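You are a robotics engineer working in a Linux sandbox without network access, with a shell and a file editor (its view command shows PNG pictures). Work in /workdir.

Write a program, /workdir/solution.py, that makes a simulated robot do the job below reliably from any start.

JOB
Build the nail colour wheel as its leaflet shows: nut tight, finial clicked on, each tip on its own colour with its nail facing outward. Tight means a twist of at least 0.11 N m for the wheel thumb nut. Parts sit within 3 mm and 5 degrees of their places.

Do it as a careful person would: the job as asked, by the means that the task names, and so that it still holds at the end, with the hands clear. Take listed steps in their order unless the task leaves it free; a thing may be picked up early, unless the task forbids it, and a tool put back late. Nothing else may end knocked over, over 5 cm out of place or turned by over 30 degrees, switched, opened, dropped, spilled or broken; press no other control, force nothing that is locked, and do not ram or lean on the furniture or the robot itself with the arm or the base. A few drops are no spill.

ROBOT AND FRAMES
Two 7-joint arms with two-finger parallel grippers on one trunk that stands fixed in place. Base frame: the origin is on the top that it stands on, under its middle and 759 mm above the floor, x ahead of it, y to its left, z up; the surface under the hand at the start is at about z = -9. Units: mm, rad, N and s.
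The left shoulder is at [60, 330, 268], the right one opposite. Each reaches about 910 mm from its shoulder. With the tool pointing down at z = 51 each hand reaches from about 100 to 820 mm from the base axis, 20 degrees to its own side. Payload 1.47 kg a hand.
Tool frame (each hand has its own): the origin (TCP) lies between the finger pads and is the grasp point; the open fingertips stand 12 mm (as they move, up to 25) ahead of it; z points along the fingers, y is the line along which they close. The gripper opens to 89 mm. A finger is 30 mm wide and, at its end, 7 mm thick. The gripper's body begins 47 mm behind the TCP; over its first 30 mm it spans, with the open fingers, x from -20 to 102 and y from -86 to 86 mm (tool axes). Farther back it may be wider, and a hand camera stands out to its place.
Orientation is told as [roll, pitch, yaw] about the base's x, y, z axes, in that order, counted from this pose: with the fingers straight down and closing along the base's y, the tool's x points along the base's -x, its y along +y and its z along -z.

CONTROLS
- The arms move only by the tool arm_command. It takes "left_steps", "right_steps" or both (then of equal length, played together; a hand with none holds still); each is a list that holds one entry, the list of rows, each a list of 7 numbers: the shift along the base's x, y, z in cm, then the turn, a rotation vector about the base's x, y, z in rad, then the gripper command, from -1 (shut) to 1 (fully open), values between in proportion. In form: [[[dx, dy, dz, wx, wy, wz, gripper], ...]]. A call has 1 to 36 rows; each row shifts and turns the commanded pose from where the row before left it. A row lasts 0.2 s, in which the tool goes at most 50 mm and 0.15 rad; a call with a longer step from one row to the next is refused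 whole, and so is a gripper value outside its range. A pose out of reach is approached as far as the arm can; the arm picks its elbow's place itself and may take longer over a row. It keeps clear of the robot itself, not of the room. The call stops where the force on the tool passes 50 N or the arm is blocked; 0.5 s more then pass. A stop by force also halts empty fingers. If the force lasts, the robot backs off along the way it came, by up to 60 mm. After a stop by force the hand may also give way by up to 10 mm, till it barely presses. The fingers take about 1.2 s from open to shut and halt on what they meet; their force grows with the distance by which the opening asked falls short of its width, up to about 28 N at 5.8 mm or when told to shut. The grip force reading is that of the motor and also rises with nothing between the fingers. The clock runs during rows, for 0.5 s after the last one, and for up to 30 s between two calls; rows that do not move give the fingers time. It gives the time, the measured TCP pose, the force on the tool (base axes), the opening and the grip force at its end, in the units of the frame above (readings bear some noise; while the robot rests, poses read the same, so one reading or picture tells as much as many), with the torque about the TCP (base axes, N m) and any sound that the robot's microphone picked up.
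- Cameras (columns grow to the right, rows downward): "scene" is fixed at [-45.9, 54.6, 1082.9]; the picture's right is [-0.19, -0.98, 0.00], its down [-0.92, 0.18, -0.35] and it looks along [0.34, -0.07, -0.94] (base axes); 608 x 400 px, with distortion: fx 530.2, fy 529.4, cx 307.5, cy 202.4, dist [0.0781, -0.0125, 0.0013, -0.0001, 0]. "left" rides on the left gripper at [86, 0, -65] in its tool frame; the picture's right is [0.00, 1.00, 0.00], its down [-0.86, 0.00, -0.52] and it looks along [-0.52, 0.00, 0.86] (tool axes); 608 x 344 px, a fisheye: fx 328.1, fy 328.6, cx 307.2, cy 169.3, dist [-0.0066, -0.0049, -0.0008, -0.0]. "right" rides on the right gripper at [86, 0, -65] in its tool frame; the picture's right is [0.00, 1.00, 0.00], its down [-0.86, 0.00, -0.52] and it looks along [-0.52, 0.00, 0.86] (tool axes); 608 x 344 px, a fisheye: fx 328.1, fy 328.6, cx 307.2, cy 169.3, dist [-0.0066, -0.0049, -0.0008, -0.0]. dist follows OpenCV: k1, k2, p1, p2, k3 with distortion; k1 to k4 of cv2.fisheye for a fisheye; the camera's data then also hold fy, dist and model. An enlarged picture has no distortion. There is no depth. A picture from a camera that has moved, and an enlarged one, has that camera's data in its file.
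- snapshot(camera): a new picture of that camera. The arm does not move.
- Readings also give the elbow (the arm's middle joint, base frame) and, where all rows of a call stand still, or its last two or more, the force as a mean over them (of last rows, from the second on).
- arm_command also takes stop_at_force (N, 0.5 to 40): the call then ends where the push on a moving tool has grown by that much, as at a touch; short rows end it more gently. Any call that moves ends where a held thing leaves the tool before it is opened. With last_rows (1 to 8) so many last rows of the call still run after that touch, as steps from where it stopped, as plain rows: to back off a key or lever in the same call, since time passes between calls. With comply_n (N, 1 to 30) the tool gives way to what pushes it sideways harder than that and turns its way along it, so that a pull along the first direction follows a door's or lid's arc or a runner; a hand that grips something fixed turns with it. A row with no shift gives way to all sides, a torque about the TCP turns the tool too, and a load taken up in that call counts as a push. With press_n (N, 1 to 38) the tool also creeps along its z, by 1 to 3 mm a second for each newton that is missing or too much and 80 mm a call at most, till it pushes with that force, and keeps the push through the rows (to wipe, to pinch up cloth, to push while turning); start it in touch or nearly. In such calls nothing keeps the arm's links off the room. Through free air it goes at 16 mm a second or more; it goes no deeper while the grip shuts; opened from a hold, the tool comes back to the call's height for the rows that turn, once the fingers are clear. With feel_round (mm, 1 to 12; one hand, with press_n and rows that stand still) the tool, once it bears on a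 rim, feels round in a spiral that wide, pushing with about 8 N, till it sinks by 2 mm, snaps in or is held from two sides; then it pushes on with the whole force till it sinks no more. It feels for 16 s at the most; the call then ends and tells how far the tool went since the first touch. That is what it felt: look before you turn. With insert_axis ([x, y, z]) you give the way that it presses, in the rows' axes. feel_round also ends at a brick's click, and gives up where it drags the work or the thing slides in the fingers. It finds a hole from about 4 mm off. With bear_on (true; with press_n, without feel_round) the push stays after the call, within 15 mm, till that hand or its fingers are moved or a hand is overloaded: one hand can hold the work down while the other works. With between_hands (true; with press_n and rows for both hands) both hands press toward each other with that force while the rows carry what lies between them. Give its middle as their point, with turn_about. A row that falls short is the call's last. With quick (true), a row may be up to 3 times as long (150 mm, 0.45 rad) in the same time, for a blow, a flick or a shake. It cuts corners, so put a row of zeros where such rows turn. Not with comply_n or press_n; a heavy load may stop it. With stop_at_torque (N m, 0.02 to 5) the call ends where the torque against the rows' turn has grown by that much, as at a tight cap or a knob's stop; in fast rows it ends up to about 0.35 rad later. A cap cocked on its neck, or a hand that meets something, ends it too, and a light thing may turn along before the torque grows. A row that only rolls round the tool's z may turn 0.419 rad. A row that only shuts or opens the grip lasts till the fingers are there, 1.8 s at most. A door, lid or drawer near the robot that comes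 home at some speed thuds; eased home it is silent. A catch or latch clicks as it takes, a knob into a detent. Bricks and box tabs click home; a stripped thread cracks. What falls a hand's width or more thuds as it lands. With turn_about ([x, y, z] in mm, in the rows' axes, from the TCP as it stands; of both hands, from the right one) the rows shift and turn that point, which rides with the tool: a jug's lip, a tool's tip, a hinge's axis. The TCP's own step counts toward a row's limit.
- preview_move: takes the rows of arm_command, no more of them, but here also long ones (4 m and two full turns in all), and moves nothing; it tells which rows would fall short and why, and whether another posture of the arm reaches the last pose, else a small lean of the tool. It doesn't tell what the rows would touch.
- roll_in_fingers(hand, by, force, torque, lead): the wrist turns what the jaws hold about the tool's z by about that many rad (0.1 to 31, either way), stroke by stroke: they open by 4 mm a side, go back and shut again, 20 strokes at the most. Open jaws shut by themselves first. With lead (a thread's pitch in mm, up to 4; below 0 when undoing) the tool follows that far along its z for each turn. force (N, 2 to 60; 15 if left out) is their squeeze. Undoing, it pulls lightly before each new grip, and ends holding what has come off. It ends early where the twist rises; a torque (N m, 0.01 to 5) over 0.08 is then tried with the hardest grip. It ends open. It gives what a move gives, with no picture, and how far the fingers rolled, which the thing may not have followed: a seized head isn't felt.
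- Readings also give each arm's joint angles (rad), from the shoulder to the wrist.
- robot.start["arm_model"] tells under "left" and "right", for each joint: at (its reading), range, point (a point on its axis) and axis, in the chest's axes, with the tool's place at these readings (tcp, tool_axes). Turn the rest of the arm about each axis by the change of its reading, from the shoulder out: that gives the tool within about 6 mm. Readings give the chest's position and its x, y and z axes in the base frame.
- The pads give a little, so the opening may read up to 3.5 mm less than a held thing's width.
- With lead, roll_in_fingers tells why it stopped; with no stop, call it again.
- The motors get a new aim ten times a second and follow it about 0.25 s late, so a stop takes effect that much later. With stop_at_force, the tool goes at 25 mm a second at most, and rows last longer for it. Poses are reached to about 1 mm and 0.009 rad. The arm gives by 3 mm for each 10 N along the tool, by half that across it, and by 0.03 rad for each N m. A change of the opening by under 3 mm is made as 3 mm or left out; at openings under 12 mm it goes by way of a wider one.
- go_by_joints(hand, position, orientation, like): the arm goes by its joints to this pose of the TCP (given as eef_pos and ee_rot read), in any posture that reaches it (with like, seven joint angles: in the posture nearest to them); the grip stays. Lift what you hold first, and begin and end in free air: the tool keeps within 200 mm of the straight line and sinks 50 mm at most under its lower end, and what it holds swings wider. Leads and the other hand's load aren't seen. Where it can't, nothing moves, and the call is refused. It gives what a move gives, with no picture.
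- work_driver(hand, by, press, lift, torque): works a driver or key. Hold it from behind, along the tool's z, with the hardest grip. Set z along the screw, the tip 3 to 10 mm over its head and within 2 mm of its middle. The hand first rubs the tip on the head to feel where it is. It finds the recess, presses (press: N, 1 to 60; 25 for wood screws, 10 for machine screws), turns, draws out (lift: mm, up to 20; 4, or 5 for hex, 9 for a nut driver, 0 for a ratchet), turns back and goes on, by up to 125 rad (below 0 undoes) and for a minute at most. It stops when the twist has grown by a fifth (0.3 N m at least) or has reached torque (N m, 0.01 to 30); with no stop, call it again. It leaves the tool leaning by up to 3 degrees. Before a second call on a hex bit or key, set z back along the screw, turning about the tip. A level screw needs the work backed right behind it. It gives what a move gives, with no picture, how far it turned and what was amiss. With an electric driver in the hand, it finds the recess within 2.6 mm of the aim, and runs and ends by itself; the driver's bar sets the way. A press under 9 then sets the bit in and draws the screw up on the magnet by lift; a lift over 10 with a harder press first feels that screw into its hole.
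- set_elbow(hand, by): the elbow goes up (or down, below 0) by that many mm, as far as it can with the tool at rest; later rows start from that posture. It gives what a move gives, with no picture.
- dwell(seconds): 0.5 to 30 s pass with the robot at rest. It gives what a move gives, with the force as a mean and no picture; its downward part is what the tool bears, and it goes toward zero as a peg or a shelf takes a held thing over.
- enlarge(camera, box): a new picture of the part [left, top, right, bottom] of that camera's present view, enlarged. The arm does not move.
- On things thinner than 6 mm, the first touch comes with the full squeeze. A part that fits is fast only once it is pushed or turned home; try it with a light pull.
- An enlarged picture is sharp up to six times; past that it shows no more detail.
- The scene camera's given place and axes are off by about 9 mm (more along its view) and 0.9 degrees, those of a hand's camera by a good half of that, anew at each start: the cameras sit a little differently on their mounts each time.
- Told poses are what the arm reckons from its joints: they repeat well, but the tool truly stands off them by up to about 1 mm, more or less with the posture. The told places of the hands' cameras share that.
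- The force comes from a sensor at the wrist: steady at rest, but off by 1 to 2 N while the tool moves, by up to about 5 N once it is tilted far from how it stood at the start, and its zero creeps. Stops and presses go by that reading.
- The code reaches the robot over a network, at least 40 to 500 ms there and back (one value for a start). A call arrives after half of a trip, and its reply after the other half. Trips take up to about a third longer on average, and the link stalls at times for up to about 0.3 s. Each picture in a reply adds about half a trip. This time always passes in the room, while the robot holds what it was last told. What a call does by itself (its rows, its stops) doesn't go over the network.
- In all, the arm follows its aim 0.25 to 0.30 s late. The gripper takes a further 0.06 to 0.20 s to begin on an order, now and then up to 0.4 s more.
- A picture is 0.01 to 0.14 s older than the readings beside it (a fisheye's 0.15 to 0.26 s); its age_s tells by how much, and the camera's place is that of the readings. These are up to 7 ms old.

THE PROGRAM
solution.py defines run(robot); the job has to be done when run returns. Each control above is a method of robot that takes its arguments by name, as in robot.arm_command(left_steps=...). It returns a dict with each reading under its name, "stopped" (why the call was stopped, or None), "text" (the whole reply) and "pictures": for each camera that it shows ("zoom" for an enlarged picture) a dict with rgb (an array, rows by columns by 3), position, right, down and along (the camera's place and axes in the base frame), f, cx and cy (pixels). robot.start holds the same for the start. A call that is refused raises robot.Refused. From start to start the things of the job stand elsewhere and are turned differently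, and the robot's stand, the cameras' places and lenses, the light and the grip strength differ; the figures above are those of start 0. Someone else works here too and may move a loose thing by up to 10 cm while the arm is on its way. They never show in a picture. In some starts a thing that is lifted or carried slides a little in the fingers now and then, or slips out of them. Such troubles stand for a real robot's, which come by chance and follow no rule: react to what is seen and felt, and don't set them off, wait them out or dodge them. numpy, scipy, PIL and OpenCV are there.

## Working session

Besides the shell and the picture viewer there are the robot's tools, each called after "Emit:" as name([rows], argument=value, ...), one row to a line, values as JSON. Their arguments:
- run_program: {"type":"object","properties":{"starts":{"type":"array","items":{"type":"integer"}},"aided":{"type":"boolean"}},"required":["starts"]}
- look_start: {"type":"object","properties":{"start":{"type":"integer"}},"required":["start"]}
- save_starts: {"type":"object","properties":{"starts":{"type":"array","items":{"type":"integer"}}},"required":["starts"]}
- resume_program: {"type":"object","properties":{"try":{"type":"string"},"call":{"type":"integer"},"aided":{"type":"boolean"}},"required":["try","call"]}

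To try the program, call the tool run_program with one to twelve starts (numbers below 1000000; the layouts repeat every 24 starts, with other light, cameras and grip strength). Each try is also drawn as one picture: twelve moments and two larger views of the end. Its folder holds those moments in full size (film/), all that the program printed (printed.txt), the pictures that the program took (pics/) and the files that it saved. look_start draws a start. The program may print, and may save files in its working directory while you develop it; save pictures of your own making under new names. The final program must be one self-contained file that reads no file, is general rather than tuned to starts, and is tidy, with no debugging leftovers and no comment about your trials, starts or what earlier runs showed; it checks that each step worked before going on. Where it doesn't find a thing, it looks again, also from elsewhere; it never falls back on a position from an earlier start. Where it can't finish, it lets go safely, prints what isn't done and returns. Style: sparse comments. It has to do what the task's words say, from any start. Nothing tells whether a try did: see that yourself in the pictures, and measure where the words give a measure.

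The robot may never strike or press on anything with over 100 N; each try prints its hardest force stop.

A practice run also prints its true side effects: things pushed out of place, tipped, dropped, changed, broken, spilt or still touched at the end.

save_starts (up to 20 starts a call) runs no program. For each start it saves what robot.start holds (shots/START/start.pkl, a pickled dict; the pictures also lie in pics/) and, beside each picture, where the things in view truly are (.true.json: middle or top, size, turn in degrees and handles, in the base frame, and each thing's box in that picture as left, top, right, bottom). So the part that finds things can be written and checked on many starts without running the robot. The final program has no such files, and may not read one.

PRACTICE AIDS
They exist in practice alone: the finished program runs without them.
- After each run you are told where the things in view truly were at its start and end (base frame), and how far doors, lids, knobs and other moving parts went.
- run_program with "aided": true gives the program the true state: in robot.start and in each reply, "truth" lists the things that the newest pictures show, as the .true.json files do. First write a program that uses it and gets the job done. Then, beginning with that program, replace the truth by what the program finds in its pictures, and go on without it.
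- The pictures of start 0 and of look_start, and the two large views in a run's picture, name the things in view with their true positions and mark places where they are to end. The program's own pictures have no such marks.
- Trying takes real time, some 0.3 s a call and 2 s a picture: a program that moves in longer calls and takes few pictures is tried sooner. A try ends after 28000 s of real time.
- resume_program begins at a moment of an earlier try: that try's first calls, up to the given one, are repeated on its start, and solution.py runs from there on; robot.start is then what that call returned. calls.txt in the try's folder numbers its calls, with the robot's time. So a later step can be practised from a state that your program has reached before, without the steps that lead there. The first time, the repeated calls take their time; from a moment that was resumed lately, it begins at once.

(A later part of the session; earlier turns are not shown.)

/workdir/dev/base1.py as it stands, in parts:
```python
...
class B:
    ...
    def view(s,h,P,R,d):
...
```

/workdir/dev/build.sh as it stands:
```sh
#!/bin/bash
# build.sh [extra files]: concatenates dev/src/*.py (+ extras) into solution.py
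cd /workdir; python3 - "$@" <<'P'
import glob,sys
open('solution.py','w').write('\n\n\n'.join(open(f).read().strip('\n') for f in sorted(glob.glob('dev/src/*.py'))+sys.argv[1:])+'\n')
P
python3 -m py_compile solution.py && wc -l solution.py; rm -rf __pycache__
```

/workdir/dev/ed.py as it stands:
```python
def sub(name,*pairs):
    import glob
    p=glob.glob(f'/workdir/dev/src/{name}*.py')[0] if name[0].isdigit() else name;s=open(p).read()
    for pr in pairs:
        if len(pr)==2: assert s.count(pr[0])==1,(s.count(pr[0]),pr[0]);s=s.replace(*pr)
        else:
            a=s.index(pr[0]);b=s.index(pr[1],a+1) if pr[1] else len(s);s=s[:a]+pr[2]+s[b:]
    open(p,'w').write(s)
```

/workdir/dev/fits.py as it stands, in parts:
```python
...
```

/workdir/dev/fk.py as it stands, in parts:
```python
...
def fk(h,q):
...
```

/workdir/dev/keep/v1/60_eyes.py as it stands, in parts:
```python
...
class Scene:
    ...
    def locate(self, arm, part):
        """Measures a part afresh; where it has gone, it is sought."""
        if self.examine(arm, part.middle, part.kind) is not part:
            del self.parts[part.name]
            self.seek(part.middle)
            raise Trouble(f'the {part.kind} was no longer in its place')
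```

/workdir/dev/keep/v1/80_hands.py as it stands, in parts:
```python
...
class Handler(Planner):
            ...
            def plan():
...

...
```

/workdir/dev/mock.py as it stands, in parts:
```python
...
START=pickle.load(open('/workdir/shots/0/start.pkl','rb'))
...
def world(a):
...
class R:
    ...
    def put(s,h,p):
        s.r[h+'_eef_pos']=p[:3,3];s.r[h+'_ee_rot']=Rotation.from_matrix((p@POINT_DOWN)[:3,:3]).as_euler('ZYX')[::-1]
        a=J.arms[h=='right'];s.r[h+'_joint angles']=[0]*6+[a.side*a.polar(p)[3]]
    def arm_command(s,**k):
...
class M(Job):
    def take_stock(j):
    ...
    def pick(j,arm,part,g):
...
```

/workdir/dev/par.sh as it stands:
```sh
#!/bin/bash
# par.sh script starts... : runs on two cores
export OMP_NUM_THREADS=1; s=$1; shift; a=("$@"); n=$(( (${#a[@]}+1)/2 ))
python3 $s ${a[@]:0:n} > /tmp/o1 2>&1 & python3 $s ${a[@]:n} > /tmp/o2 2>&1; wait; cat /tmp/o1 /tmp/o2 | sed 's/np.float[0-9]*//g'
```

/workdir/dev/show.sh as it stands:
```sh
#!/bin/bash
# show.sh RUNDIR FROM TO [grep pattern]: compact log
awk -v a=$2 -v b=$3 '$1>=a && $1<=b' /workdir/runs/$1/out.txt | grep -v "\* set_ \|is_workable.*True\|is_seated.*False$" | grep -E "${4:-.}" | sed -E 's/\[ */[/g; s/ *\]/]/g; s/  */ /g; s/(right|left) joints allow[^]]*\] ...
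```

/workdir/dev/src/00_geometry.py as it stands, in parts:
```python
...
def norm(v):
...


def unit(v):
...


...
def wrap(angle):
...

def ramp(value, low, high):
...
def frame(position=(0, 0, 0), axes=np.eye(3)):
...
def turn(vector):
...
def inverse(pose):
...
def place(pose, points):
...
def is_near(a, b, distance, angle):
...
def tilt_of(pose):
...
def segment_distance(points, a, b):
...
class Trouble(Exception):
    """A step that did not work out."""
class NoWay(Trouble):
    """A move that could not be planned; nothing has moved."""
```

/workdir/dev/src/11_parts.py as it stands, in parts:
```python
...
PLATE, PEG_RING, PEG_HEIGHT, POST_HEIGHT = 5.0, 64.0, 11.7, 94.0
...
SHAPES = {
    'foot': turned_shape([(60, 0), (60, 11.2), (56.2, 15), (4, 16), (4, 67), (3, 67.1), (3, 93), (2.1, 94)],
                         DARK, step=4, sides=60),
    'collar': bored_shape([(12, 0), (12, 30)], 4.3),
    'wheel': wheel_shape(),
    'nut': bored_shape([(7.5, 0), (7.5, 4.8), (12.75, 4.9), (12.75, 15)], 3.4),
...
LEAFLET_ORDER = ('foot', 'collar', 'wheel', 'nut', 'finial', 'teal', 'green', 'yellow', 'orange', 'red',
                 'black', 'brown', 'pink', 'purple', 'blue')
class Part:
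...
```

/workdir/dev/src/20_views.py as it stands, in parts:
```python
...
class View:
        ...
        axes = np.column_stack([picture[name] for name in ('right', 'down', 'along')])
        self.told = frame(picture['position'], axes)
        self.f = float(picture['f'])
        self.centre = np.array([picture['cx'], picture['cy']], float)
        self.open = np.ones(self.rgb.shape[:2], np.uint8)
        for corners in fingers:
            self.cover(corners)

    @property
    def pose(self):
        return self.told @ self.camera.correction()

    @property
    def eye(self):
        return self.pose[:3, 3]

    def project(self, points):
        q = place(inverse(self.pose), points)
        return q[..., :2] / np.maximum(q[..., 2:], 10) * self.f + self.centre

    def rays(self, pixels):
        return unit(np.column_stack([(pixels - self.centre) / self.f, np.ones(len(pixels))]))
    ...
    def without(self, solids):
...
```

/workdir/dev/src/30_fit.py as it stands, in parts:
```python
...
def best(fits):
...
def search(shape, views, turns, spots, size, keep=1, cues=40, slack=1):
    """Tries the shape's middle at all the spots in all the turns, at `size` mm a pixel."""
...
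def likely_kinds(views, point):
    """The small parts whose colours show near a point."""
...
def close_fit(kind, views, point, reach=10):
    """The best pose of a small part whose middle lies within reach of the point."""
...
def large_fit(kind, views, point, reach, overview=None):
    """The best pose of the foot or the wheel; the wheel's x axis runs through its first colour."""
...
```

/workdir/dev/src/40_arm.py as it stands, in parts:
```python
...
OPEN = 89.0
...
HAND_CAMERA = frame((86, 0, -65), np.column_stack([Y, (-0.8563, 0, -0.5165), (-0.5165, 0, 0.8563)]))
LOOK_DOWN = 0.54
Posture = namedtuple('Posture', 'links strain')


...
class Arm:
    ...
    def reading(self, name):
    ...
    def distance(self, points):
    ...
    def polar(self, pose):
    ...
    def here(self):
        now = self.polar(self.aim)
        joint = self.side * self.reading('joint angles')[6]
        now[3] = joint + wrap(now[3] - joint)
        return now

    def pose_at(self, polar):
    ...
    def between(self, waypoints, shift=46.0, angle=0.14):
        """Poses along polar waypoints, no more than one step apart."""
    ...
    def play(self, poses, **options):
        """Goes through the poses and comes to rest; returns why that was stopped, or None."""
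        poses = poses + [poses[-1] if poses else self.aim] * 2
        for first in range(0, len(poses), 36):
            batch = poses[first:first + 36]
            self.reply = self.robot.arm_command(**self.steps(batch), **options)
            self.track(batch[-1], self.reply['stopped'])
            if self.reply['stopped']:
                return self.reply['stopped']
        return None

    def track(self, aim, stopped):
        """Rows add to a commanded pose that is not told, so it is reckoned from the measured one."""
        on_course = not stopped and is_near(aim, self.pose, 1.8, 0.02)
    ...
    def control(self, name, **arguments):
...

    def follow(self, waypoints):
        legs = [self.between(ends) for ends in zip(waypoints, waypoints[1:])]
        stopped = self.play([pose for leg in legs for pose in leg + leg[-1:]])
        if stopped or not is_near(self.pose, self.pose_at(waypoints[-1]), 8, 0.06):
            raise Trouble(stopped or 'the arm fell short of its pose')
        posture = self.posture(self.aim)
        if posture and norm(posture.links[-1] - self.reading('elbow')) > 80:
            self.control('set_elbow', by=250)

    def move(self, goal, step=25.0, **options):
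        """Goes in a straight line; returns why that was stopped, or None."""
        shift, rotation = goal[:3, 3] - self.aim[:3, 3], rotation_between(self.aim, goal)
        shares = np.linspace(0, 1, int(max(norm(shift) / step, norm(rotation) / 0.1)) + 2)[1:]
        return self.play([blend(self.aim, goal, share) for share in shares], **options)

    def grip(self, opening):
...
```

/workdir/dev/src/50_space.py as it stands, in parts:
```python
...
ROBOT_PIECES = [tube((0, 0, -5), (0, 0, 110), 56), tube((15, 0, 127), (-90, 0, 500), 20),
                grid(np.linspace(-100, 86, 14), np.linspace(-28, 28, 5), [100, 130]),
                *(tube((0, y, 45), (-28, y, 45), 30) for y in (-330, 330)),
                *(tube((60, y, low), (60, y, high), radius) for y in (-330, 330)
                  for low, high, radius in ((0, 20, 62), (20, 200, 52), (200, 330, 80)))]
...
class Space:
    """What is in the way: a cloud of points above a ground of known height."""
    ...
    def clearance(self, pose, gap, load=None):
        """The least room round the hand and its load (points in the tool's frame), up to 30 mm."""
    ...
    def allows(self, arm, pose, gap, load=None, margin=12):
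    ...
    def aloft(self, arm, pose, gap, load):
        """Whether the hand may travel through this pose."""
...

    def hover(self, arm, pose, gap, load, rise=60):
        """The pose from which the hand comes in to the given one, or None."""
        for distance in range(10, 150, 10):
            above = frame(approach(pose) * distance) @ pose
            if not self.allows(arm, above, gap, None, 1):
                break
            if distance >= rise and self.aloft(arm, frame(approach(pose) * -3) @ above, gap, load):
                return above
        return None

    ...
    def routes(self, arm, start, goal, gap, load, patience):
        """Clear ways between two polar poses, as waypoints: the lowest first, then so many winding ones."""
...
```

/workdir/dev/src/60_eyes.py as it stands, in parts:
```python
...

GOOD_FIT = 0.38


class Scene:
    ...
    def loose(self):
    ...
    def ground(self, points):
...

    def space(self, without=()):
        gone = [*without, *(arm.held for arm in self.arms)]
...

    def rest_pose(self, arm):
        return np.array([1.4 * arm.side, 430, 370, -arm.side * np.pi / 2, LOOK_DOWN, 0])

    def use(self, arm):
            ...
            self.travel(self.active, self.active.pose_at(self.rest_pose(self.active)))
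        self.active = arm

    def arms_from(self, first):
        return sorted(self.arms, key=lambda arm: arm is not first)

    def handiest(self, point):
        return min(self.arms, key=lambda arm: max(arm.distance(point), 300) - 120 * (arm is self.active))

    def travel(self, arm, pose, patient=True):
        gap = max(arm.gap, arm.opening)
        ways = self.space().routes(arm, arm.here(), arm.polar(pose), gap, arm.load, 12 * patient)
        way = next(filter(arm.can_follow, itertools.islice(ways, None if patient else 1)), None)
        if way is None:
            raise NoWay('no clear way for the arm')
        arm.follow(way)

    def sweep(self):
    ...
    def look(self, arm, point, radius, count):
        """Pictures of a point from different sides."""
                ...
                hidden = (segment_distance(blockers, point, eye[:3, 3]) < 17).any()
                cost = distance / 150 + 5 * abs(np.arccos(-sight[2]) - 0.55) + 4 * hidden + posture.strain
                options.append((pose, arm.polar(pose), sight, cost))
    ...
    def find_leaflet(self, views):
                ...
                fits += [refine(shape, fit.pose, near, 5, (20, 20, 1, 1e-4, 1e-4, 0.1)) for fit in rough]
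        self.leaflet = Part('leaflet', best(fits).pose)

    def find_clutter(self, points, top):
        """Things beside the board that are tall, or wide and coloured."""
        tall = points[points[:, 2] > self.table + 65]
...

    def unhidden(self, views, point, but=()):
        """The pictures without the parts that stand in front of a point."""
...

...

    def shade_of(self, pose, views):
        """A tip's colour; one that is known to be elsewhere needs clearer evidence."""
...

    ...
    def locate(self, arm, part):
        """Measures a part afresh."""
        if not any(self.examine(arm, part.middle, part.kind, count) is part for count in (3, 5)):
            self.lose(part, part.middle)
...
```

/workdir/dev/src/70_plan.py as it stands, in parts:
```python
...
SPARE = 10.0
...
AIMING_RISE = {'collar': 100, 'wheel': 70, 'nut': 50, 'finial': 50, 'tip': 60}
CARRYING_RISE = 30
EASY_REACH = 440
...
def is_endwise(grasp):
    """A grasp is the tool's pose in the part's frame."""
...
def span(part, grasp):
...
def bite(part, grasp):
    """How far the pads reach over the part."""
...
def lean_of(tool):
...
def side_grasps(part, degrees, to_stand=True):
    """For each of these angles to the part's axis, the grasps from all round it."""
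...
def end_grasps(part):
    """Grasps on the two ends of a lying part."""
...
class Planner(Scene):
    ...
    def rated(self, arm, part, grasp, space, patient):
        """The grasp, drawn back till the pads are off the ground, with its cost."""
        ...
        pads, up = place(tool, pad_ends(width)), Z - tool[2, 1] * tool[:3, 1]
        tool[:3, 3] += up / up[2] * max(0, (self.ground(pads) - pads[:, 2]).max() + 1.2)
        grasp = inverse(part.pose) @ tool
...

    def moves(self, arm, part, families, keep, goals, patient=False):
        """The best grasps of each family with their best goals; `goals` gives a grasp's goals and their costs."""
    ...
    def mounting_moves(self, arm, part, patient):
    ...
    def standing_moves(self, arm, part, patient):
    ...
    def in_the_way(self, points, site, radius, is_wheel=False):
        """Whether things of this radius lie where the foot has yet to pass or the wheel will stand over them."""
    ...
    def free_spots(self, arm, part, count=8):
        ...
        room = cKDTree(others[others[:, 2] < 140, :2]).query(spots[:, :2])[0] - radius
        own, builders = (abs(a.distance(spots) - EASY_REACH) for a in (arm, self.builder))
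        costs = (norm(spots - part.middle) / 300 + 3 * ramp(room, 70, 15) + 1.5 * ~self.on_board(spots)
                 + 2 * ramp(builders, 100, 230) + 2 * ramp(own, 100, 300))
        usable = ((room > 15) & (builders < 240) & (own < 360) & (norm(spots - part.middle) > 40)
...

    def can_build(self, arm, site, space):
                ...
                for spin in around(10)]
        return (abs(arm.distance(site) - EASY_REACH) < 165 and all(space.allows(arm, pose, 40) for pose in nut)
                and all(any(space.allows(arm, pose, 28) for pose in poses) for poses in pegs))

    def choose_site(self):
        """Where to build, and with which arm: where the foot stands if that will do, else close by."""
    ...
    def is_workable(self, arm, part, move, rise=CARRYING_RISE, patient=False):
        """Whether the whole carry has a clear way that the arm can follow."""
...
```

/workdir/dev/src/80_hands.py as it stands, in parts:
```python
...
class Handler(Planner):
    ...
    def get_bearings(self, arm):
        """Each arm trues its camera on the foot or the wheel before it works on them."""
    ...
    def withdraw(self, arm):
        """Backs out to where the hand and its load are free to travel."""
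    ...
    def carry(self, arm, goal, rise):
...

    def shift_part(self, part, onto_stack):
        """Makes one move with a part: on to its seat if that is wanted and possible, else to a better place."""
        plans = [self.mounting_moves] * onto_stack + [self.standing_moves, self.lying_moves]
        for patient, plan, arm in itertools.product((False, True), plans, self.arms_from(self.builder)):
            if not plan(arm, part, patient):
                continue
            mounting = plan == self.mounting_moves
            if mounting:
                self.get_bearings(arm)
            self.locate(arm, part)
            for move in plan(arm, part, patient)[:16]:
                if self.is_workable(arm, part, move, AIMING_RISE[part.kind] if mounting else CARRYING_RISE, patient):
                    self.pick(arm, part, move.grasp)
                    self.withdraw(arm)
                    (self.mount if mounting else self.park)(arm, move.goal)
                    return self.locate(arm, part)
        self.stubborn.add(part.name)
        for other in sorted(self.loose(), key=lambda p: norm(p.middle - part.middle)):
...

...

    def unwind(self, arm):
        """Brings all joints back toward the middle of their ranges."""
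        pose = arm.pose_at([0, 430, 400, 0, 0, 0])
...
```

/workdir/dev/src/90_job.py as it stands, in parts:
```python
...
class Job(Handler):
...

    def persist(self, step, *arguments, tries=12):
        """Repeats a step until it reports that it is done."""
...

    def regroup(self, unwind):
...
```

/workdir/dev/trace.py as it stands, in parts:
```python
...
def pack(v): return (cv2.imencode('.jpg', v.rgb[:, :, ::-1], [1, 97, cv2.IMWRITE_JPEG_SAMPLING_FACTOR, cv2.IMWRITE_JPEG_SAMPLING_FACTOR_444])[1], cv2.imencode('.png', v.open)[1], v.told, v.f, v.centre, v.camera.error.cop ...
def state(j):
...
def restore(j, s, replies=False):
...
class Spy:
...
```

Emit:
run_program(starts=[73], aided=true)

```text
start 73: the program ran to its end; ended at 34 s after 11 calls; force stops 0; side effects: none; picture: runs/025_start73/film.png
truly, at the start (base frame, mm): wheel foot middle [514.0, 343.0, 51.0], turned -105.0 degrees; wheel collar middle [362.0, 122.0, 19.0], turned -40.0 degrees; shade wheel middle [261.0, 71.0, 15.0], turned 42.0 degrees; shade tip middle [609.0, 427.0, 28.0], turned 18.0 degrees; shade tip middle [766.0, 449.0, 28.0], turned -112.0 degrees; shade tip middle [606.0, 519.0, 28.0], turned 180.0 degrees; shade tip middle [552.0, 198.0, 20.0], turned 85.0 degrees; shade tip middle [658.0, 245.0, 4.0], turned 46.0 degrees; shade tip middle [720.0, 554.0, 28.0], turned -146.0 degrees; shade tip middle [777.0, 336.0, 20.0], turned 136.0 degrees; shade tip middle [457.0, 237.0, 28.0], turned 157.0 degrees; shade tip middle [763.0, 358.0, 4.0], turned 73.0 degrees; shade tip middle [595.0, 251.0, 28.0], turned -35.0 degrees; wheel thumb nut middle [516.0, 169.0, 7.0], turned -119.0 degrees; wheel finial middle [336.0, 241.0, 16.0],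 turned 59.0 degrees; colour wheel leaflet middle [403.0, 521.0, 128.0], turned 42.0 degrees
truly, at the end (base frame, mm): wheel foot middle [514.0, 343.0, 51.0], turned -105.0 degrees; wheel collar middle [362.0, 122.0, 19.0], turned -40.0 degrees; shade wheel middle [261.0, 71.0, 15.0], turned 42.0 degrees; shade tip middle [609.0, 427.0, 28.0], turned 18.0 degrees; shade tip middle [766.0, 449.0, 28.0], turned -112.0 degrees; shade tip middle [606.0, 519.0, 28.0], turned 180.0 degrees; shade tip middle [552.0, 198.0, 20.0], turned 85.0 degrees; shade tip middle [658.0, 245.0, 4.0], turned 46.0 degrees; shade tip middle [720.0, 554.0, 28.0], turned -146.0 degrees; shade tip middle [777.0, 336.0, 20.0], turned 136.0 degrees; shade tip middle [457.0, 237.0, 28.0], turned 157.0 degrees; shade tip middle [763.0, 358.0, 4.0], turned 73.0 degrees; shade tip middle [595.0, 251.0, 28.0], turned -35.0 degrees; wheel thumb nut middle [516.0, 169.0, 7.0], turned -119.0 degrees; wheel finial middle [336.0, 241.0, 16.0], turned 59.0 degrees; colour wheel leaflet middle [403.0, 521.0, 128.0], turned 42.0 degrees
rows 7.8 [-0.49 -0.24 -1.06  1.83  0.33  1.51 -1.73] [-0.09  0.24 -0.2 ] 
  jts 9.9 [-1.49 -0.1  -0.18  1.81  0.5   1.59 -1.88] [-0.49  0.14 -0.3 ] 
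rows 13.5 [-1.19 -0.25  0.85  1.8   0.19  1.51 -0.17] [-0.33  0.23  0.  ] 
  jts 15.4 [-0.38 -0.15  0.16  1.8   0.03  1.5  -0.02] [-0.03  0.63 -0.8 ] 
rows 17.9 [-0.15 -0.59  0.48  2.21  0.26  1.47  0.72] [-0.1   0.19 -0.1 ] 
  jts 19.4 [ 0.27 -0.51  0.17  2.22  0.09  1.43  0.91] [ 0.1  -0.41 -0.6 ] 
rows 25.6 [-0.39  0.21 -0.94  2.12  0.21  0.91 -1.16] [-0.4   0.11 -0.1 ] 
  jts 27.5 [-1.23  0.12 -0.07  2.13  0.01  0.89 -1.01] [0.   0.41 0.  ] 
rows 32.3 [-0.98 -0.49 -0.23  2.59  0.28  1.37 -2.37] [-0.7   0.03  0.  ] 
  jts 33.4 [-1.12 -0.48 -0.11  2.58  0.32  1.39 -2.42] [-0.7   0.13  0.  ] 
['time: 33.4']
```

```bash
cd /workdir && for r in runs/02[24]*; do W=400 dev/show.sh $(basename $r) 0 9000 'pick .*bite' 2>/dev/null | python3 -c "
import sys,re
o=[]
for l in sys.stdin:
    m=re.search(r'pick . (\w+)\[.*?\]t(\d+) .*polar \[(.*?)\] bite (\S+) gap (\S+)',l);p=m[3].split(', ')
    if float(m[4])<7: o.append(f'{m[1][:4]}{m[2]} b{float(m[4]):.1f} p{p[4]} r{p[5]}')
if o: print('$r'[-3:],'; '.join(o))"; done
```

```text
t55 fini180 b6.4 p1.05 r-0.01
t64 fini79 b6.3 p-0.34 r0.14
t65 purp91 b6.9 p0.94 r-0.0
101 fini77 b5.5 p0.7 r-0.0; blue92 b6.5 p-0.23 r0.0; blue92 b6.7 p-0.03 r0.0; blue92 b7.0 p-0.03 r-0.0; blue92 b6.3 p0.23 r-0.0; blue91 b4.2 p1.06 r-0.27
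t72 coll90 b4.8 p0.88 r-0.41; fini77 b3.7 p0.54 r-0.3; yell92 b6.6 p-0.23 r-0.14; blue91 b5.8 p-0.54 r-0.0
t73 nut52 b6.2 p-0.33 r-0.33; teal92 b4.1 p-0.42 r-0.15; brow90 b4.9 p0.0 r-0.27; brow92 b5.5 p-0.55 r0.0
t77 fini78 b4.2 p-0.57 r0.15; fini79 b6.0 p-0.33 r-0.14
t78 fini77 b5.8 p0.56 r0.15; gree92 b3.6 p1.02 r0.52; gree90 b5.4 p1.03 r0.26; gree90 b5.0 p1.03 r0.26; gree91 b6.4 p0.94 r0.0; purp90 b5.8 p-0.26 r0.14; purp92 b6.5 p0.95 r-0.0
t80 gree91 b3.5 p0.88 r-0.42; red90 b6.1 p0.91 r0.0; blac91 b6.3 p0.94 r-0.0
t82 fini77 b3.7 p0.22 r0.26
t95 fini180 b4.7 p1.05 r0.0; gree90 b6.1 p0.92 r-0.0; brow90 b4.9 p-0.52 r0.0
```

```bash
cd /workdir && W=150 dev/show.sh 024_start101 3187 4400 'pick|set_down|shift_part|!!' | head -32; awk '$1>3187 && $1<4400' runs/024_start101/out.txt | grep -c "is_workable.*False"
```

```text
3263 5294 !! Trouble the force on the tool passed its limit at 62 N (the readings are from after the stop); the commanded pose is now the measured one
3264 5295 shift_part blue[151.2 136.6 16.9]t92
3323 5357 pick l blue[151.1 136.5 17]t92 0.63 [0.2 -0.2 0] polar [-1.17, 230.32, 37.44, -0.4, -0.23, 0.0] bite 6.51 gap 17.6 q [0.7 -0.3 0.6 2.9 0.1 0
3326 5361 set_down [174.6 32.9 18] [-1.2, 316.45, 67.34, -0.37, -0.26, -0.0]
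3343 5385 shift_part blue[174.6 57.8 17.1]t92
3365 5428 pick r blue[174.8 57.3 16.8]t92 0.54 [-0 -0.1 0] polar [1.27, 391.12, 35.87, 0.29, -0.03, 0.0] bite 6.72 gap 17.6 q [1.2 0.1 0.1 2.5 -0 0.5 
3368 5433 set_down [80.6 114.1 18] [1.5, 450.5, 66.63, -0.98, 0.0, 0.0]
3382 5452 shift_part blue[101.5 126.3 17.3]t92
3399 5479 pick r blue[101.5 126.1 17.1]t92 0.6 [0.4 0.3 -0] polar [1.5, 450.48, 36.1, -0.98, -0.03, -0.0] bite 6.99 gap 17.6 q [1.5 0.3 -0 2.3 0.1 0.6
3402 5482 set_down [88.6 147.5 18] [1.5, 488.98, 67.0, -0.45, -0.01, -0.0]
3416 5502 shift_part blue[100.9 169.4 17]t92
3479 5592 pick r blue[101 169.1 16.9]t92 0.57 [0 0.2 0] polar [1.51, 484.61, 37.83, -0.45, 0.23, -0.0] bite 6.34 gap 17.6 q [0.9 0.4 0.6 2.3 -0.8 0.4 
3483 5599 set_down [94.9 127.5 18] [1.5, 460.06, 68.55, 1.12, 0.26, -0.0]
3499 5620 shift_part blue[73.5 140.7 17.1]t91
3538 5674 pick l blue[73.2 141.3 17.4]t91 0.52 [-0.3 0.2 -0] polar [-1.53, 189.35, 37.31, 0.76, 1.06, -0.27] bite 4.25 gap 18.0 q [1.6 0.1 0.9 3 -1.1 
3542 5683 set_down [175 43.5 9.2] [-1.22, 334.94, 66.46, -0.35, -0.52, -0.0]
3559 5709 shift_part blue[174.8 44.4 33.1]t0
3581 5754 pick r blue[175.1 44 33.1]t0 0.63 [0 -0.2 -0] polar [1.27, 391.22, 40.72, 1.42, 0.0, -0.0] bite 10.0 gap 17.6 q [1.1 0.1 0.2 2.5 -0 0.5 -1.4
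4258 6772 !! Trouble the orange is not to be seen in ['add', 'find'] ([0.34, 684.48, 290.12, 0.84, 0.54, -0.0], array([-0.2, 0.5, 0 , 1.3, -0.5, 1 , 1
4368 6941 !! Trouble the orange is not to be seen in ['add', 'find'] ([0.34, 684.23, 290.22, 0.84, 0.54, 0.0], array([-0.3, 0.5, 0.1, 1.4, -0.6, 1.1, 
52
```

```bash
cd /workdir
PYTHONPATH=dev python3 - <<'E'
from ed import sub
sub('40',
("    @property\n    def load(self):","""    @property
    def joints(self):
        return self.reading('joint angles')

    @property
    def load(self):"""),
("joint = self.side * self.reading('joint angles')[6]","joint = self.side * self.joints[6]"),
("""            if self.reply['stopped']:
                return self.reply['stopped']
        return None
""","""            if self.reply['stopped']:
                return self.reply['stopped']
            if 'press_n' not in options and not is_near(self.pose, batch[-1], 8, 0.06):
                raise NoWay('the arm fell short of its pose')
        return None
"""),
("    def follow(self","    def move(self",'''    def follow(self, waypoints, is_roomy=lambda pose: True):
        for a, b in zip(waypoints, waypoints[1:]):
            stops = np.linspace(a, b, int(max(abs(b - a) / LONGEST_LEG) + 0.999) + 1)
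            for leg in zip(stops, stops[1:]):
                if self.play(self.between(leg)):
                    raise Trouble(self.reply['stopped'])
                self.raise_elbow()
                if abs(self.joints[2]) > 0.55 and not self.is_wound_up() and is_roomy(self.aim):
                    self.square_up()

    def is_wound_up(self):
        return abs(self.joints[2]) > 1.6 or abs(self.joints[4]) > 2

    def raise_elbow(self):
        """The planning takes the elbow to be up, but it drifts sideways as the arm moves."""
        posture = self.posture(self.aim)
        if posture and norm(posture.links[-1] - self.reading('elbow')) > 70:
            self.control('set_elbow', by=250)

    def square_up(self):
        """Untwists the upper arm and the forearm; the hand ends where it is."""
        swing, lift, twist, elbow = self.joints[:4]
        like = [wrap(swing + twist), lift * np.cos(twist), 0, elbow, 0, 1.3, self.side * self.polar(self.aim)[3]]
        self.control('go_by_joints', position=self.reading('eef_pos').tolist(),
                     orientation=self.reading('ee_rot').tolist(), like=[float(angle) for angle in like])

'''),
("LOOK_DOWN = 0.54\n","LOOK_DOWN = 0.54\nLONGEST_LEG = np.array([1.3, 250, 500, 4, 1.2, 1.2])\n"))
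sub('50',("    def hover(self",'''    def is_roomy(self, arm, gap, load, pose):
        return self.clearance(pose, gap, load) >= 30 and self.aloft(arm, frame(-50 * Z) @ pose, gap, load)

    def hover(self'''))
sub('60',("    def space(self","    def rest_pose",'''    def floor(self, parts, points):
        """How low a hand may go: over the ground, the foot and the wheel, and high over the rest of the room."""
        is_away = (abs(place(inverse(self.board), points)[..., :2] - WORK_AREA[0]) > WORK_AREA[1]).any(-1)
        heights = self.ground(points) + 270 * is_away
        for part in parts:
            if part.kind in DISCS:
                radius, top = DISCS[part.kind]
                over = norm((points - part.pose[:3, 3])[..., :2]) < radius
                heights = np.where(over, np.maximum(heights, part.pose[2, 3] + top), heights)
        return heights

    def space(self, without=()):
        gone = [*without, *(arm.held for arm in self.arms)]
        parts = [part for part in (self.leaflet, *self.parts.values()) if part not in gone]
        cloud = np.vstack([*ROBOT_PIECES, self.clutter, *(part.cloud for part in parts)])
        return Space(cloud, functools.partial(self.floor, parts))

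'''),
("GOOD_FIT = 0.38\n","""GOOD_FIT, DOUBTFUL_FIT = 0.38, 0.22
# The middle and the half size, in the board's frame, of the area in which the hands may go low.
WORK_AREA = np.array([(0, -150), (800, 490)])
DISCS = {'foot': (60, 16), 'wheel': (80, PLATE)}
"""),
("""        self.active = arm

""","""        self.active = arm
        if arm and arm.is_wound_up():
            self.unwind(arm)

    def unwind(self, arm):
        \"\"\"Brings all joints back toward the middle of their ranges, far from everything.\"\"\"
        self.travel(arm, arm.pose_at([0.3 * arm.side, 430, 400, 0, 0, 0]))
        arm.square_up()

"""),
("""        gap = max(arm.gap, arm.opening)
        ways = self.space().routes(""","""        space, gap = self.space(), max(arm.gap, arm.opening)
        ways = space.routes("""),
("        arm.follow(way)\n","        arm.follow(way, functools.partial(space.is_roomy, arm, gap, arm.load))\n"),
("+ 4 * hidden +","+ 8 * hidden +"),
("        self.leaflet = Part('leaflet', best(fits).pose)\n","""        self.leaflet = Part('leaflet', best(fits).pose)
        if place(inverse(self.board), self.leaflet.middle)[1] < 0:
            self.board = self.board @ turn(Z * np.pi)
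"""),
("    def unhidden(self","    def shade_of",'''    def unhidden(self, views, point):
        """The pictures without the things that stand in front of a point."""
        def hides(solid, eye):
            nearest = solid[segment_distance(solid, eye, 2 * point - eye).argmin()]
            return (nearest - point) @ unit(eye - point) > 10

        others = [part for part in self.parts.values() if norm(part.middle - point) > 16]
        solids = ROBOT_PIECES + [solid for part in others for solid in part.solids()]
        return [view.without(solid for solid in solids if hides(solid, view.eye)) for view in views]

    def close_ups(self, arm, point, radius, count):
        for eyes in self.arms_from(arm):
            views = self.look(eyes, point, radius, count)
            if len(views) > 1:
                return views
        return []

    def examine(self, arm, point, expected=None, count=3):
        """Looks closely at a place; returns the part that is there, or None."""
        views = self.close_ups(arm, point, SHAPES[expected or 'tip'].radius + 16, count)
        if not views:
            return None
        if expected in DISCS:
            fits = {expected: large_fit(expected, views, point, (25, 25, 5))}
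        else:
            views = self.unhidden(views, point)
            kinds = [expected] if expected else likely_kinds(views, point)
            fits = {kind: close_fit(kind, views, point, 12) for kind in kinds if self.parts.get(kind) not in self.stack}
        kind = max(fits, key=lambda k: fits[k].score, default=None)
        if kind is None or fits[kind].score < DOUBTFUL_FIT:
            return None
        if fits[kind].score < GOOD_FIT:
            return self.examine(arm, place(fits[kind].pose, SHAPES[kind].middle), kind, 5) if count < 5 else None
        name = self.shade_of(fits[kind].pose, views) if kind == 'tip' else kind
        part = self.parts.setdefault(name, Part(name, None))
        part.pose = fits[kind].pose
        return part

'''),
("        if not any(self.examine(arm, part.middle, part.kind, count) is part for count in (3, 5)):","        if self.examine(arm, part.middle, part.kind) is not part:"))
sub('70',("(self.ground(pads) - pads[:, 2])","(space.ground(pads) - pads[:, 2])"),
("""        own, builders = (abs""","""        elbow_room = cKDTree(others[abs(others[:, 2] - 200) < 70, :2]).query(spots[:, :2])[0]
        own, builders = (abs"""),
("+ 2 * ramp(own, 100, 300))","+ 2 * ramp(own, 100, 300) + 3 * ramp(elbow_room, 170, 60))"),
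("""        return (abs(arm.distance(site) - EASY_REACH) < 165 and all(space.allows(arm, pose, 40) for pose in nut)
""","""        return (abs(arm.distance(site) - EASY_REACH) < 165 and arm.side * arm.polar(frame(site))[0] > -1.0
                and all(space.allows(arm, pose, 40) for pose in nut)
"""))
sub('80',("\n    def unwind(self",None,""),
("""        for patient, plan, arm in itertools.product((False, True), plans, self.arms_from(self.builder)):
            if not plan(arm, part, patient):
                continue
            mounting = plan == self.mounting_moves
            if mounting:
                self.get_bearings(arm)
            self.locate(arm, part)
            for move in plan(arm, part, patient)[:16]:
                if self.is_workable(arm, part, move, AIMING_RISE[part.kind] if mounting else CARRYING_RISE, patient):
                    self.pick(arm, part, move.grasp)
                    self.withdraw(arm)
                    (self.mount if mounting else self.park)(arm, move.goal)
                    return self.locate(arm, part)
""","""        for patient, plan in itertools.product((False, True), plans):
            costs = {arm: move.cost + 3 * (arm is not self.builder)
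                     for arm in self.arms for move in plan(arm, part, patient)[:1]}
            if any(self.try_plan(arm, part, plan, patient) for arm in sorted(costs, key=costs.get)):
                return
"""),
("    def shift_part(self",'''    def try_plan(self, arm, part, plan, patient):
        """Makes the best of the plan's moves; False if none is workable."""
        mounting = plan == self.mounting_moves
        if mounting:
            self.get_bearings(arm)
        self.locate(arm, part)
        for move in plan(arm, part, patient)[:16]:
            if self.is_workable(arm, part, move, AIMING_RISE[part.kind] if mounting else CARRYING_RISE, patient):
                self.pick(arm, part, move.grasp)
                self.withdraw(arm)
                (self.mount if mounting else self.park)(arm, move.goal)
                self.locate(arm, part)
                return True
        return False

    def shift_part(self'''))
sub('90',("tries=12","tries=20"))
E
sed -i "s/s.r\[h+'_joint angles'\]=\[0\]\*6/s.r[h+'_joint angles']=[0]*6/" dev/mock.py; time dev/par.sh dev/mock.py 101 34 24 25 36 29 30 47 38 41 | cut -c1-420
```

```text
101 15/15 n22 117s/1392 mc3
34 14/14 n19 48s/1074 mc3 fin77(r375 l26 b4.8 c4E)>79/l11 [the yellow is not to be seen]
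24 15/15 n19 31s/947 mc4 tip91(r740 l16 b4.5 c30)>90/l15
25 15/15 n20 44s/960 mc2 tip92(r604 l2 b7.0 c16)>90/l0 tip90(r704 l15 b2.3 c10)>90/l0
36 15/15 n19 51s/1035 mc4
29 15/15 n23 72s/1313 mc3 fin79(r310 l11 b9.0 c30E)>79/l11
30 15/15 n20 45s/1022 mc4 tip90*(r645 l0 b7.0 c30)>90/l0
47 15/15 n17 31s/890 mc4 fin180*(r489 l60 b4.7 c6)>79/l41/drop3
38 15/15 n19 48s/949 mc5 fin77(r427 l13 b8.2 c11E)>79/l11
41 4/15 n4 25s/248 mc4 [the finial cannot be reached]
real	4m49.819s
user	8m21.610s
sys	0m6.112s
```

```bash
cd /workdir && cat dev/why.py; python3 dev/why.py 41 finial | cut -c1-250 | head -30
```

```text
"""why.py START NAME|all: plans for a part from the rest pose"""
exec(open('/workdir/dev/mock.py').read().split("if __name__")[0])
W=world(sys.argv[1]);rb=R();rb.w=0;J=M(rb);J.mc=[];J.n=0;O=[];J.survey();J.choose_site()
for n in sys.argv[2:]:
  part=J.parts[n];print(n,part.middle)
  for arm in J.arms:
    ms=J.standing_moves(arm,part,2);print(arm.name,len(ms))
    for m in ms[:16:2]:
        space,gap=J.space([part]),span(part,m.grasp)+SPARE;load=place(inverse(m.grasp),part.shape.cloud);st,en=part.pose@m.grasp,m.goal@m.grasp
        H=[space.hover(arm,st,gap,None),space.hover(arm,st,gap,load,30),space.hover(arm,en,gap,load,30)]
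        o=[h is not None for h in H]
        if all(o): b,a,v=map(arm.polar,H);o+=[b,bool(J.space().route(arm,arm.here(),b,gap)),bool(space.route(arm,a,v,gap,load))]
        print(round(m.cost,1),arm.polar(st),round(space.clearance(st,gap)),*o)Traceback (most recent call last):
  File "/workdir/dev/why.py", line 3, in <module>
    W=world(sys.argv[1]);rb=R();rb.w=0;J=M(rb);J.mc=[];J.n=0;O=[];J.survey();J.choose_site()
                                                                  ~~~~~~~~^^
TypeError: Scene.survey() missing 1 required positional argument: 'views'
```

```bash
cd /workdir && cat > dev/why.py <<'E'
"""why.py START NAME: plans for a part from the rest pose"""
exec(open('/workdir/dev/mock.py').read().split("if __name__")[0])
W=world(sys.argv[1]);rb=R();rb.w=0;J=M(rb);J.mc=[];J.n=0;O=[];J.take_stock();J.choose_site()
n=sys.argv[2]
for k in LEAFLET_ORDER[:LEAFLET_ORDER.index(n)]: J.persist(J.add,k)
part=J.parts[n];print(n,part.middle,'site',J.site,J.builder.name)
for arm,plan in itertools.product(J.arms,(J.standing_moves,J.lying_moves)):
    ms=plan(arm,part,True);print(arm.name,plan.__name__,len(ms))
    for m in ms[:16:3]:
        space,gap=J.space([part]),span(part,m.grasp)+SPARE;load=place(inverse(m.grasp),part.shape.cloud);st,en=part.pose@m.grasp,m.goal@m.grasp
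        H=[space.hover(arm,st,gap,None),space.hover(arm,st,gap,load,30),space.hover(arm,en,gap,load,30)]
        o=[h is not None for h in H]
        if all(o): b,a,v=map(arm.polar,H);o+=[bool(next(J.space().routes(arm,arm.here(),b,gap,None,1),0)),bool(next(space.routes(arm,a,v,gap,load,1),0))]
        print(round(m.cost,1),arm.polar(st),round(space.clearance(st,gap)),*o)
E
python3 dev/why.py 41 finial | cut -c1-250 | tail -n 16
```

```text
finial [ 376. -106.    7.] site [ 369.76 -232.33    1.25] right
left standing_moves 0
left lying_moves 0
right standing_moves 0
right lying_moves 0
```

```bash
cd /workdir && cat >> dev/why.py <<'E'
sp=J.space([part]);print('leaflet frame',place(inverse(J.leaflet.pose),part.middle),'board',place(inverse(J.board),part.middle),place(inverse(J.board),J.leaflet.middle))
o=[]
for g in sum(end_grasps(part)+side_grasps(part,np.arange(-180,180,15),False),[]):
    g=J.rated(J.builder,part,g,sp,True).grasp;t=part.pose@g
    if lean_of(t)<1.2 and bite(part,g)>2:o.append((round(sp.clearance(t,span(part,g)+SPARE),1),round(bite(part,g),1),is_endwise(g),[a.posture(t) is not None for a in J.arms]))
for x in sorted(o,key=lambda x:-x[0])[:12]:print(*x)
E
python3 dev/why.py 41 finial | cut -c1-250 | tail -n 13
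```

```text
leaflet frame [-142.78  -12.26   11.35] board [-158.09  129.49    5.74] [-15.53 144.14 126.97]
0.0 6.1 True [True, True]
0.0 3.8 True [True, True]
0.0 6.0 True [True, True]
0.0 4.2 True [True, True]
0.0 2.4 True [True, True]
0.0 3.8 True [True, True]
0.0 2.8 True [True, True]
0.0 2.9 True [True, False]
0.0 5.2 True [True, False]
0.0 5.1 True [True, False]
0.0 4.1 True [True, False]
0.0 5.5 True [True, False]
```

```bash
cd /workdir && PYTHONPATH=dev python3 - <<'E'
from ed import sub
sub('70',("    def in_the_way(self","    def free_spots",'''    def in_the_way(self, points, site, radius, berth):
        """Whether things of this radius lie where the foot has yet to pass, or within a berth round the site."""
        start = self.parts['foot'].middle if 'foot' in self.parts else site
        passed = segment_distance(points[:, :2], start[:2] + 0.01, site[:2]) < 68 + radius
        return passed | (norm((points - site)[:, :2]) < berth + radius)

    def crowd(self, site):
        """The parts that would be hard to take beside a wheel built here; lying ones need more room."""
        berths = {part: 0 if part.kind == 'wheel' else BERTH if tilt_of(part.pose) < 0.3 else BERTH + 60
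                  for part in self.loose() if part.kind != 'foot'}
        return [part for part, berth in berths.items() if self.in_the_way(part.cloud, site, 0, berth).any()]

'''),
("radius + 8, part.kind == 'wheel'))","radius + 8, 0 if part.kind == 'wheel' else BERTH))"),
("EASY_REACH = 440\n","EASY_REACH = 440\nBERTH = 108\n"))
E
time dev/par.sh dev/mock.py 41 31 40 44 | cut -c1-420
```

```text
41 15/15 n18 34s/915 mc3 fin112*(r538 l22 b5.9 c7E)>79/l11
31 15/15 n19 44s/934 mc4 fin77(r412 l13 b8.2 c8E)>79/l11
40 15/15 n18 37s/929 mc3 fin79(r433 l11 b9.0 c2E)>79/l11
44 15/15 n19 44s/929 mc4 fin79(r488 l4 b7.3 c21)>79/l4 tip91(r653 l14 b6.9 c15)>90/l15
real	1m21.561s
user	2m35.035s
sys	0m3.538s
```

```bash
cd /workdir && grep -E ' add (yellow|orange)' runs/024_start80/out.txt runs/024_start82/out.txt | cut -c1-70; cat > dev/t_drop.py <<'E'
def run(robot):
    import glob
    st=[pickle.load(open(f,'rb')) for f in glob.glob('/workdir/runs/024_start*/state_*.pkl')]
    s=min(st,key=lambda s:min(abs(a[6]['time']-robot.start['time'])/50+norm(np.subtract(a[6]['left_eef_pos'],robot.start['left_eef_pos']))+norm(np.subtract(a[6]['right_eef_pos'],robot.start['right_eef_pos'])) for a in s['arms']))
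    robot.start['pictures']={h:robot.snapshot(camera=h)['pictures'][h] for h in('left','right')}
    j=Job(Spy(robot));restore(j,s);arm=j.builder;rng=np.random.default_rng(int(robot.start['time']));w=j.parts['wheel']
    for a in j.arms: a.aim=a.pose
    for part in [p for p in j.loose() if tilt_of(p.pose)<.3 and 230<arm.distance(p.middle)<680][:6]:
        try:
            j.locate(arm,part);m=next(m for m in j.mounting_moves(arm,part,False)+j.standing_moves(arm,part,False) if j.is_workable(arm,part,m))
            j.pick(arm,part,m.grasp);j.withdraw(arm)
            a=rng.uniform(0,6.3);p=w.pose[:3,3]+rng.uniform(35,105)*np.array([np.cos(a),np.sin(a),0])+115*Z
            j.travel(arm,arm.pose_at([*arm.polar(frame(p))[:3],0,0,0]));arm.held=None;del j.parts[part.name];arm.grip(OPEN);robot.dwell(seconds=2)
            V=j.look(arm,w.middle,120,4);T=robot.snapshot(camera=arm.name)['truth']
            with open('drops.pkl','ab') as o: pickle.dump((part.name,state(j),[pack(v) for v in V],T),o)
            print(part.name,norm((p-w.middle)[:2]).round(),[(norm((t['centre']-w.middle)[:2]).round().item(),round(t['centre'][2]-w.pose[2,3]-5),t['tilt']) for t in T if 'tip' in t['name'] and t['tilt']>5 and norm(t['centre']-w.middle)<170])
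        except (Trouble,StopIteration) as e: print(e);j.regroup(False)
E
dev/build.sh dev/trace.py dev/t_drop.py
```

```text
runs/024_start80/out.txt: 643   1082 add yellow
runs/024_start80/out.txt: 681   1139 add orange
runs/024_start80/out.txt:1083   1749 add yellow
runs/024_start80/out.txt:1168   1845 add orange
runs/024_start82/out.txt: 688   1276 add yellow
runs/024_start82/out.txt: 753   1380 add orange
runs/024_start82/out.txt: 797   1475 add orange
runs/024_start82/out.txt:1245   2208 add yellow
runs/024_start82/out.txt:1330   2316 add orange
2203 solution.py
```

Emit:
resume_program(try="024_start82", call=753, aided=true)

```text
start 82: the program ran to its end; ended at 1460 s after 155 calls; force stops 0; side effects: none; picture: runs/026_start82/film.png
truly, at the start (base frame, mm): wheel foot middle [306.0, 361.0, 53.0], turned 50.0 degrees; wheel collar middle [431.0, 387.0, 21.0], turned -66.0 degrees; shade wheel middle [556.0, 565.0, 17.0], turned 16.0 degrees; shade tip middle [196.0, -24.0, 31.0], turned -167.0 degrees; shade tip middle [53.0, 213.0, 23.0], turned 45.0 degrees; shade tip middle [229.0, 288.0, 31.0], turned 138.0 degrees; shade tip middle [183.0, 64.0, 31.0], turned 88.0 degrees; shade tip middle [128.0, 47.0, 31.0], turned 164.0 degrees; shade tip middle [219.0, 15.0, 31.0], turned -98.0 degrees; shade tip middle [142.0, 153.0, 31.0], turned -161.0 degrees; shade tip middle [187.0, 235.0, 31.0], turned -68.0 degrees; shade tip middle [228.0, 144.0, 31.0], turned 116.0 degrees; wheel thumb nut middle [337.0, 235.0, 14.0], turned 14.0 degrees; wheel finial middle [376.0, 128.0, 10.0], turned -100.0 degrees; colour wheel leaflet middle [564.0, 168.0, 131.0], turned -130.0 degrees; wheel board middle [374.0, 314.0,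 2.0], turned -131.0 degrees
truly, at the end (base frame, mm): wheel foot middle [385.0, 371.0, 53.0], turned 50.0 degrees; wheel collar middle [384.0, 371.0, 88.0], turned -133.0 degrees; shade wheel middle [556.0, 565.0, 17.0], turned 16.0 degrees; shade tip middle [299.0, 540.0, 7.0], turned -138.0 degrees; shade tip middle [53.0, 213.0, 23.0], turned 45.0 degrees; shade tip middle [301.0, 297.0, 15.0], turned -62.0 degrees; shade tip middle [183.0, 64.0, 31.0], turned 88.0 degrees; shade tip middle [99.0, 22.0, 8.0], turned 117.0 degrees; shade tip middle [329.0, 259.0, 15.0], turned 87.0 degrees; shade tip middle [142.0, 153.0, 31.0], turned -161.0 degrees; shade tip middle [187.0, 235.0, 31.0], turned -68.0 degrees; shade tip middle [-22.0, 131.0, 23.0], turned 178.0 degrees; shade tip middle [430.0, 497.0, 15.0], turned 110.0 degrees; wheel thumb nut middle [337.0, 235.0, 14.0], turned 14.0 degrees; wheel finial middle [376.0, 128.0, 10.0], turned -100.0 degrees; wheel board middle [374.0, 315.0, 2.0], turned -131.0 degrees
red 93.0 [(113.0, -42, 91)]
blue 63.0 [(113.0, -42, 91), (126.0, -42, 92)]
black 53.0 [(113.0, -42, 91), (126.0, -42, 92), (133.0, -42, 91)]
```

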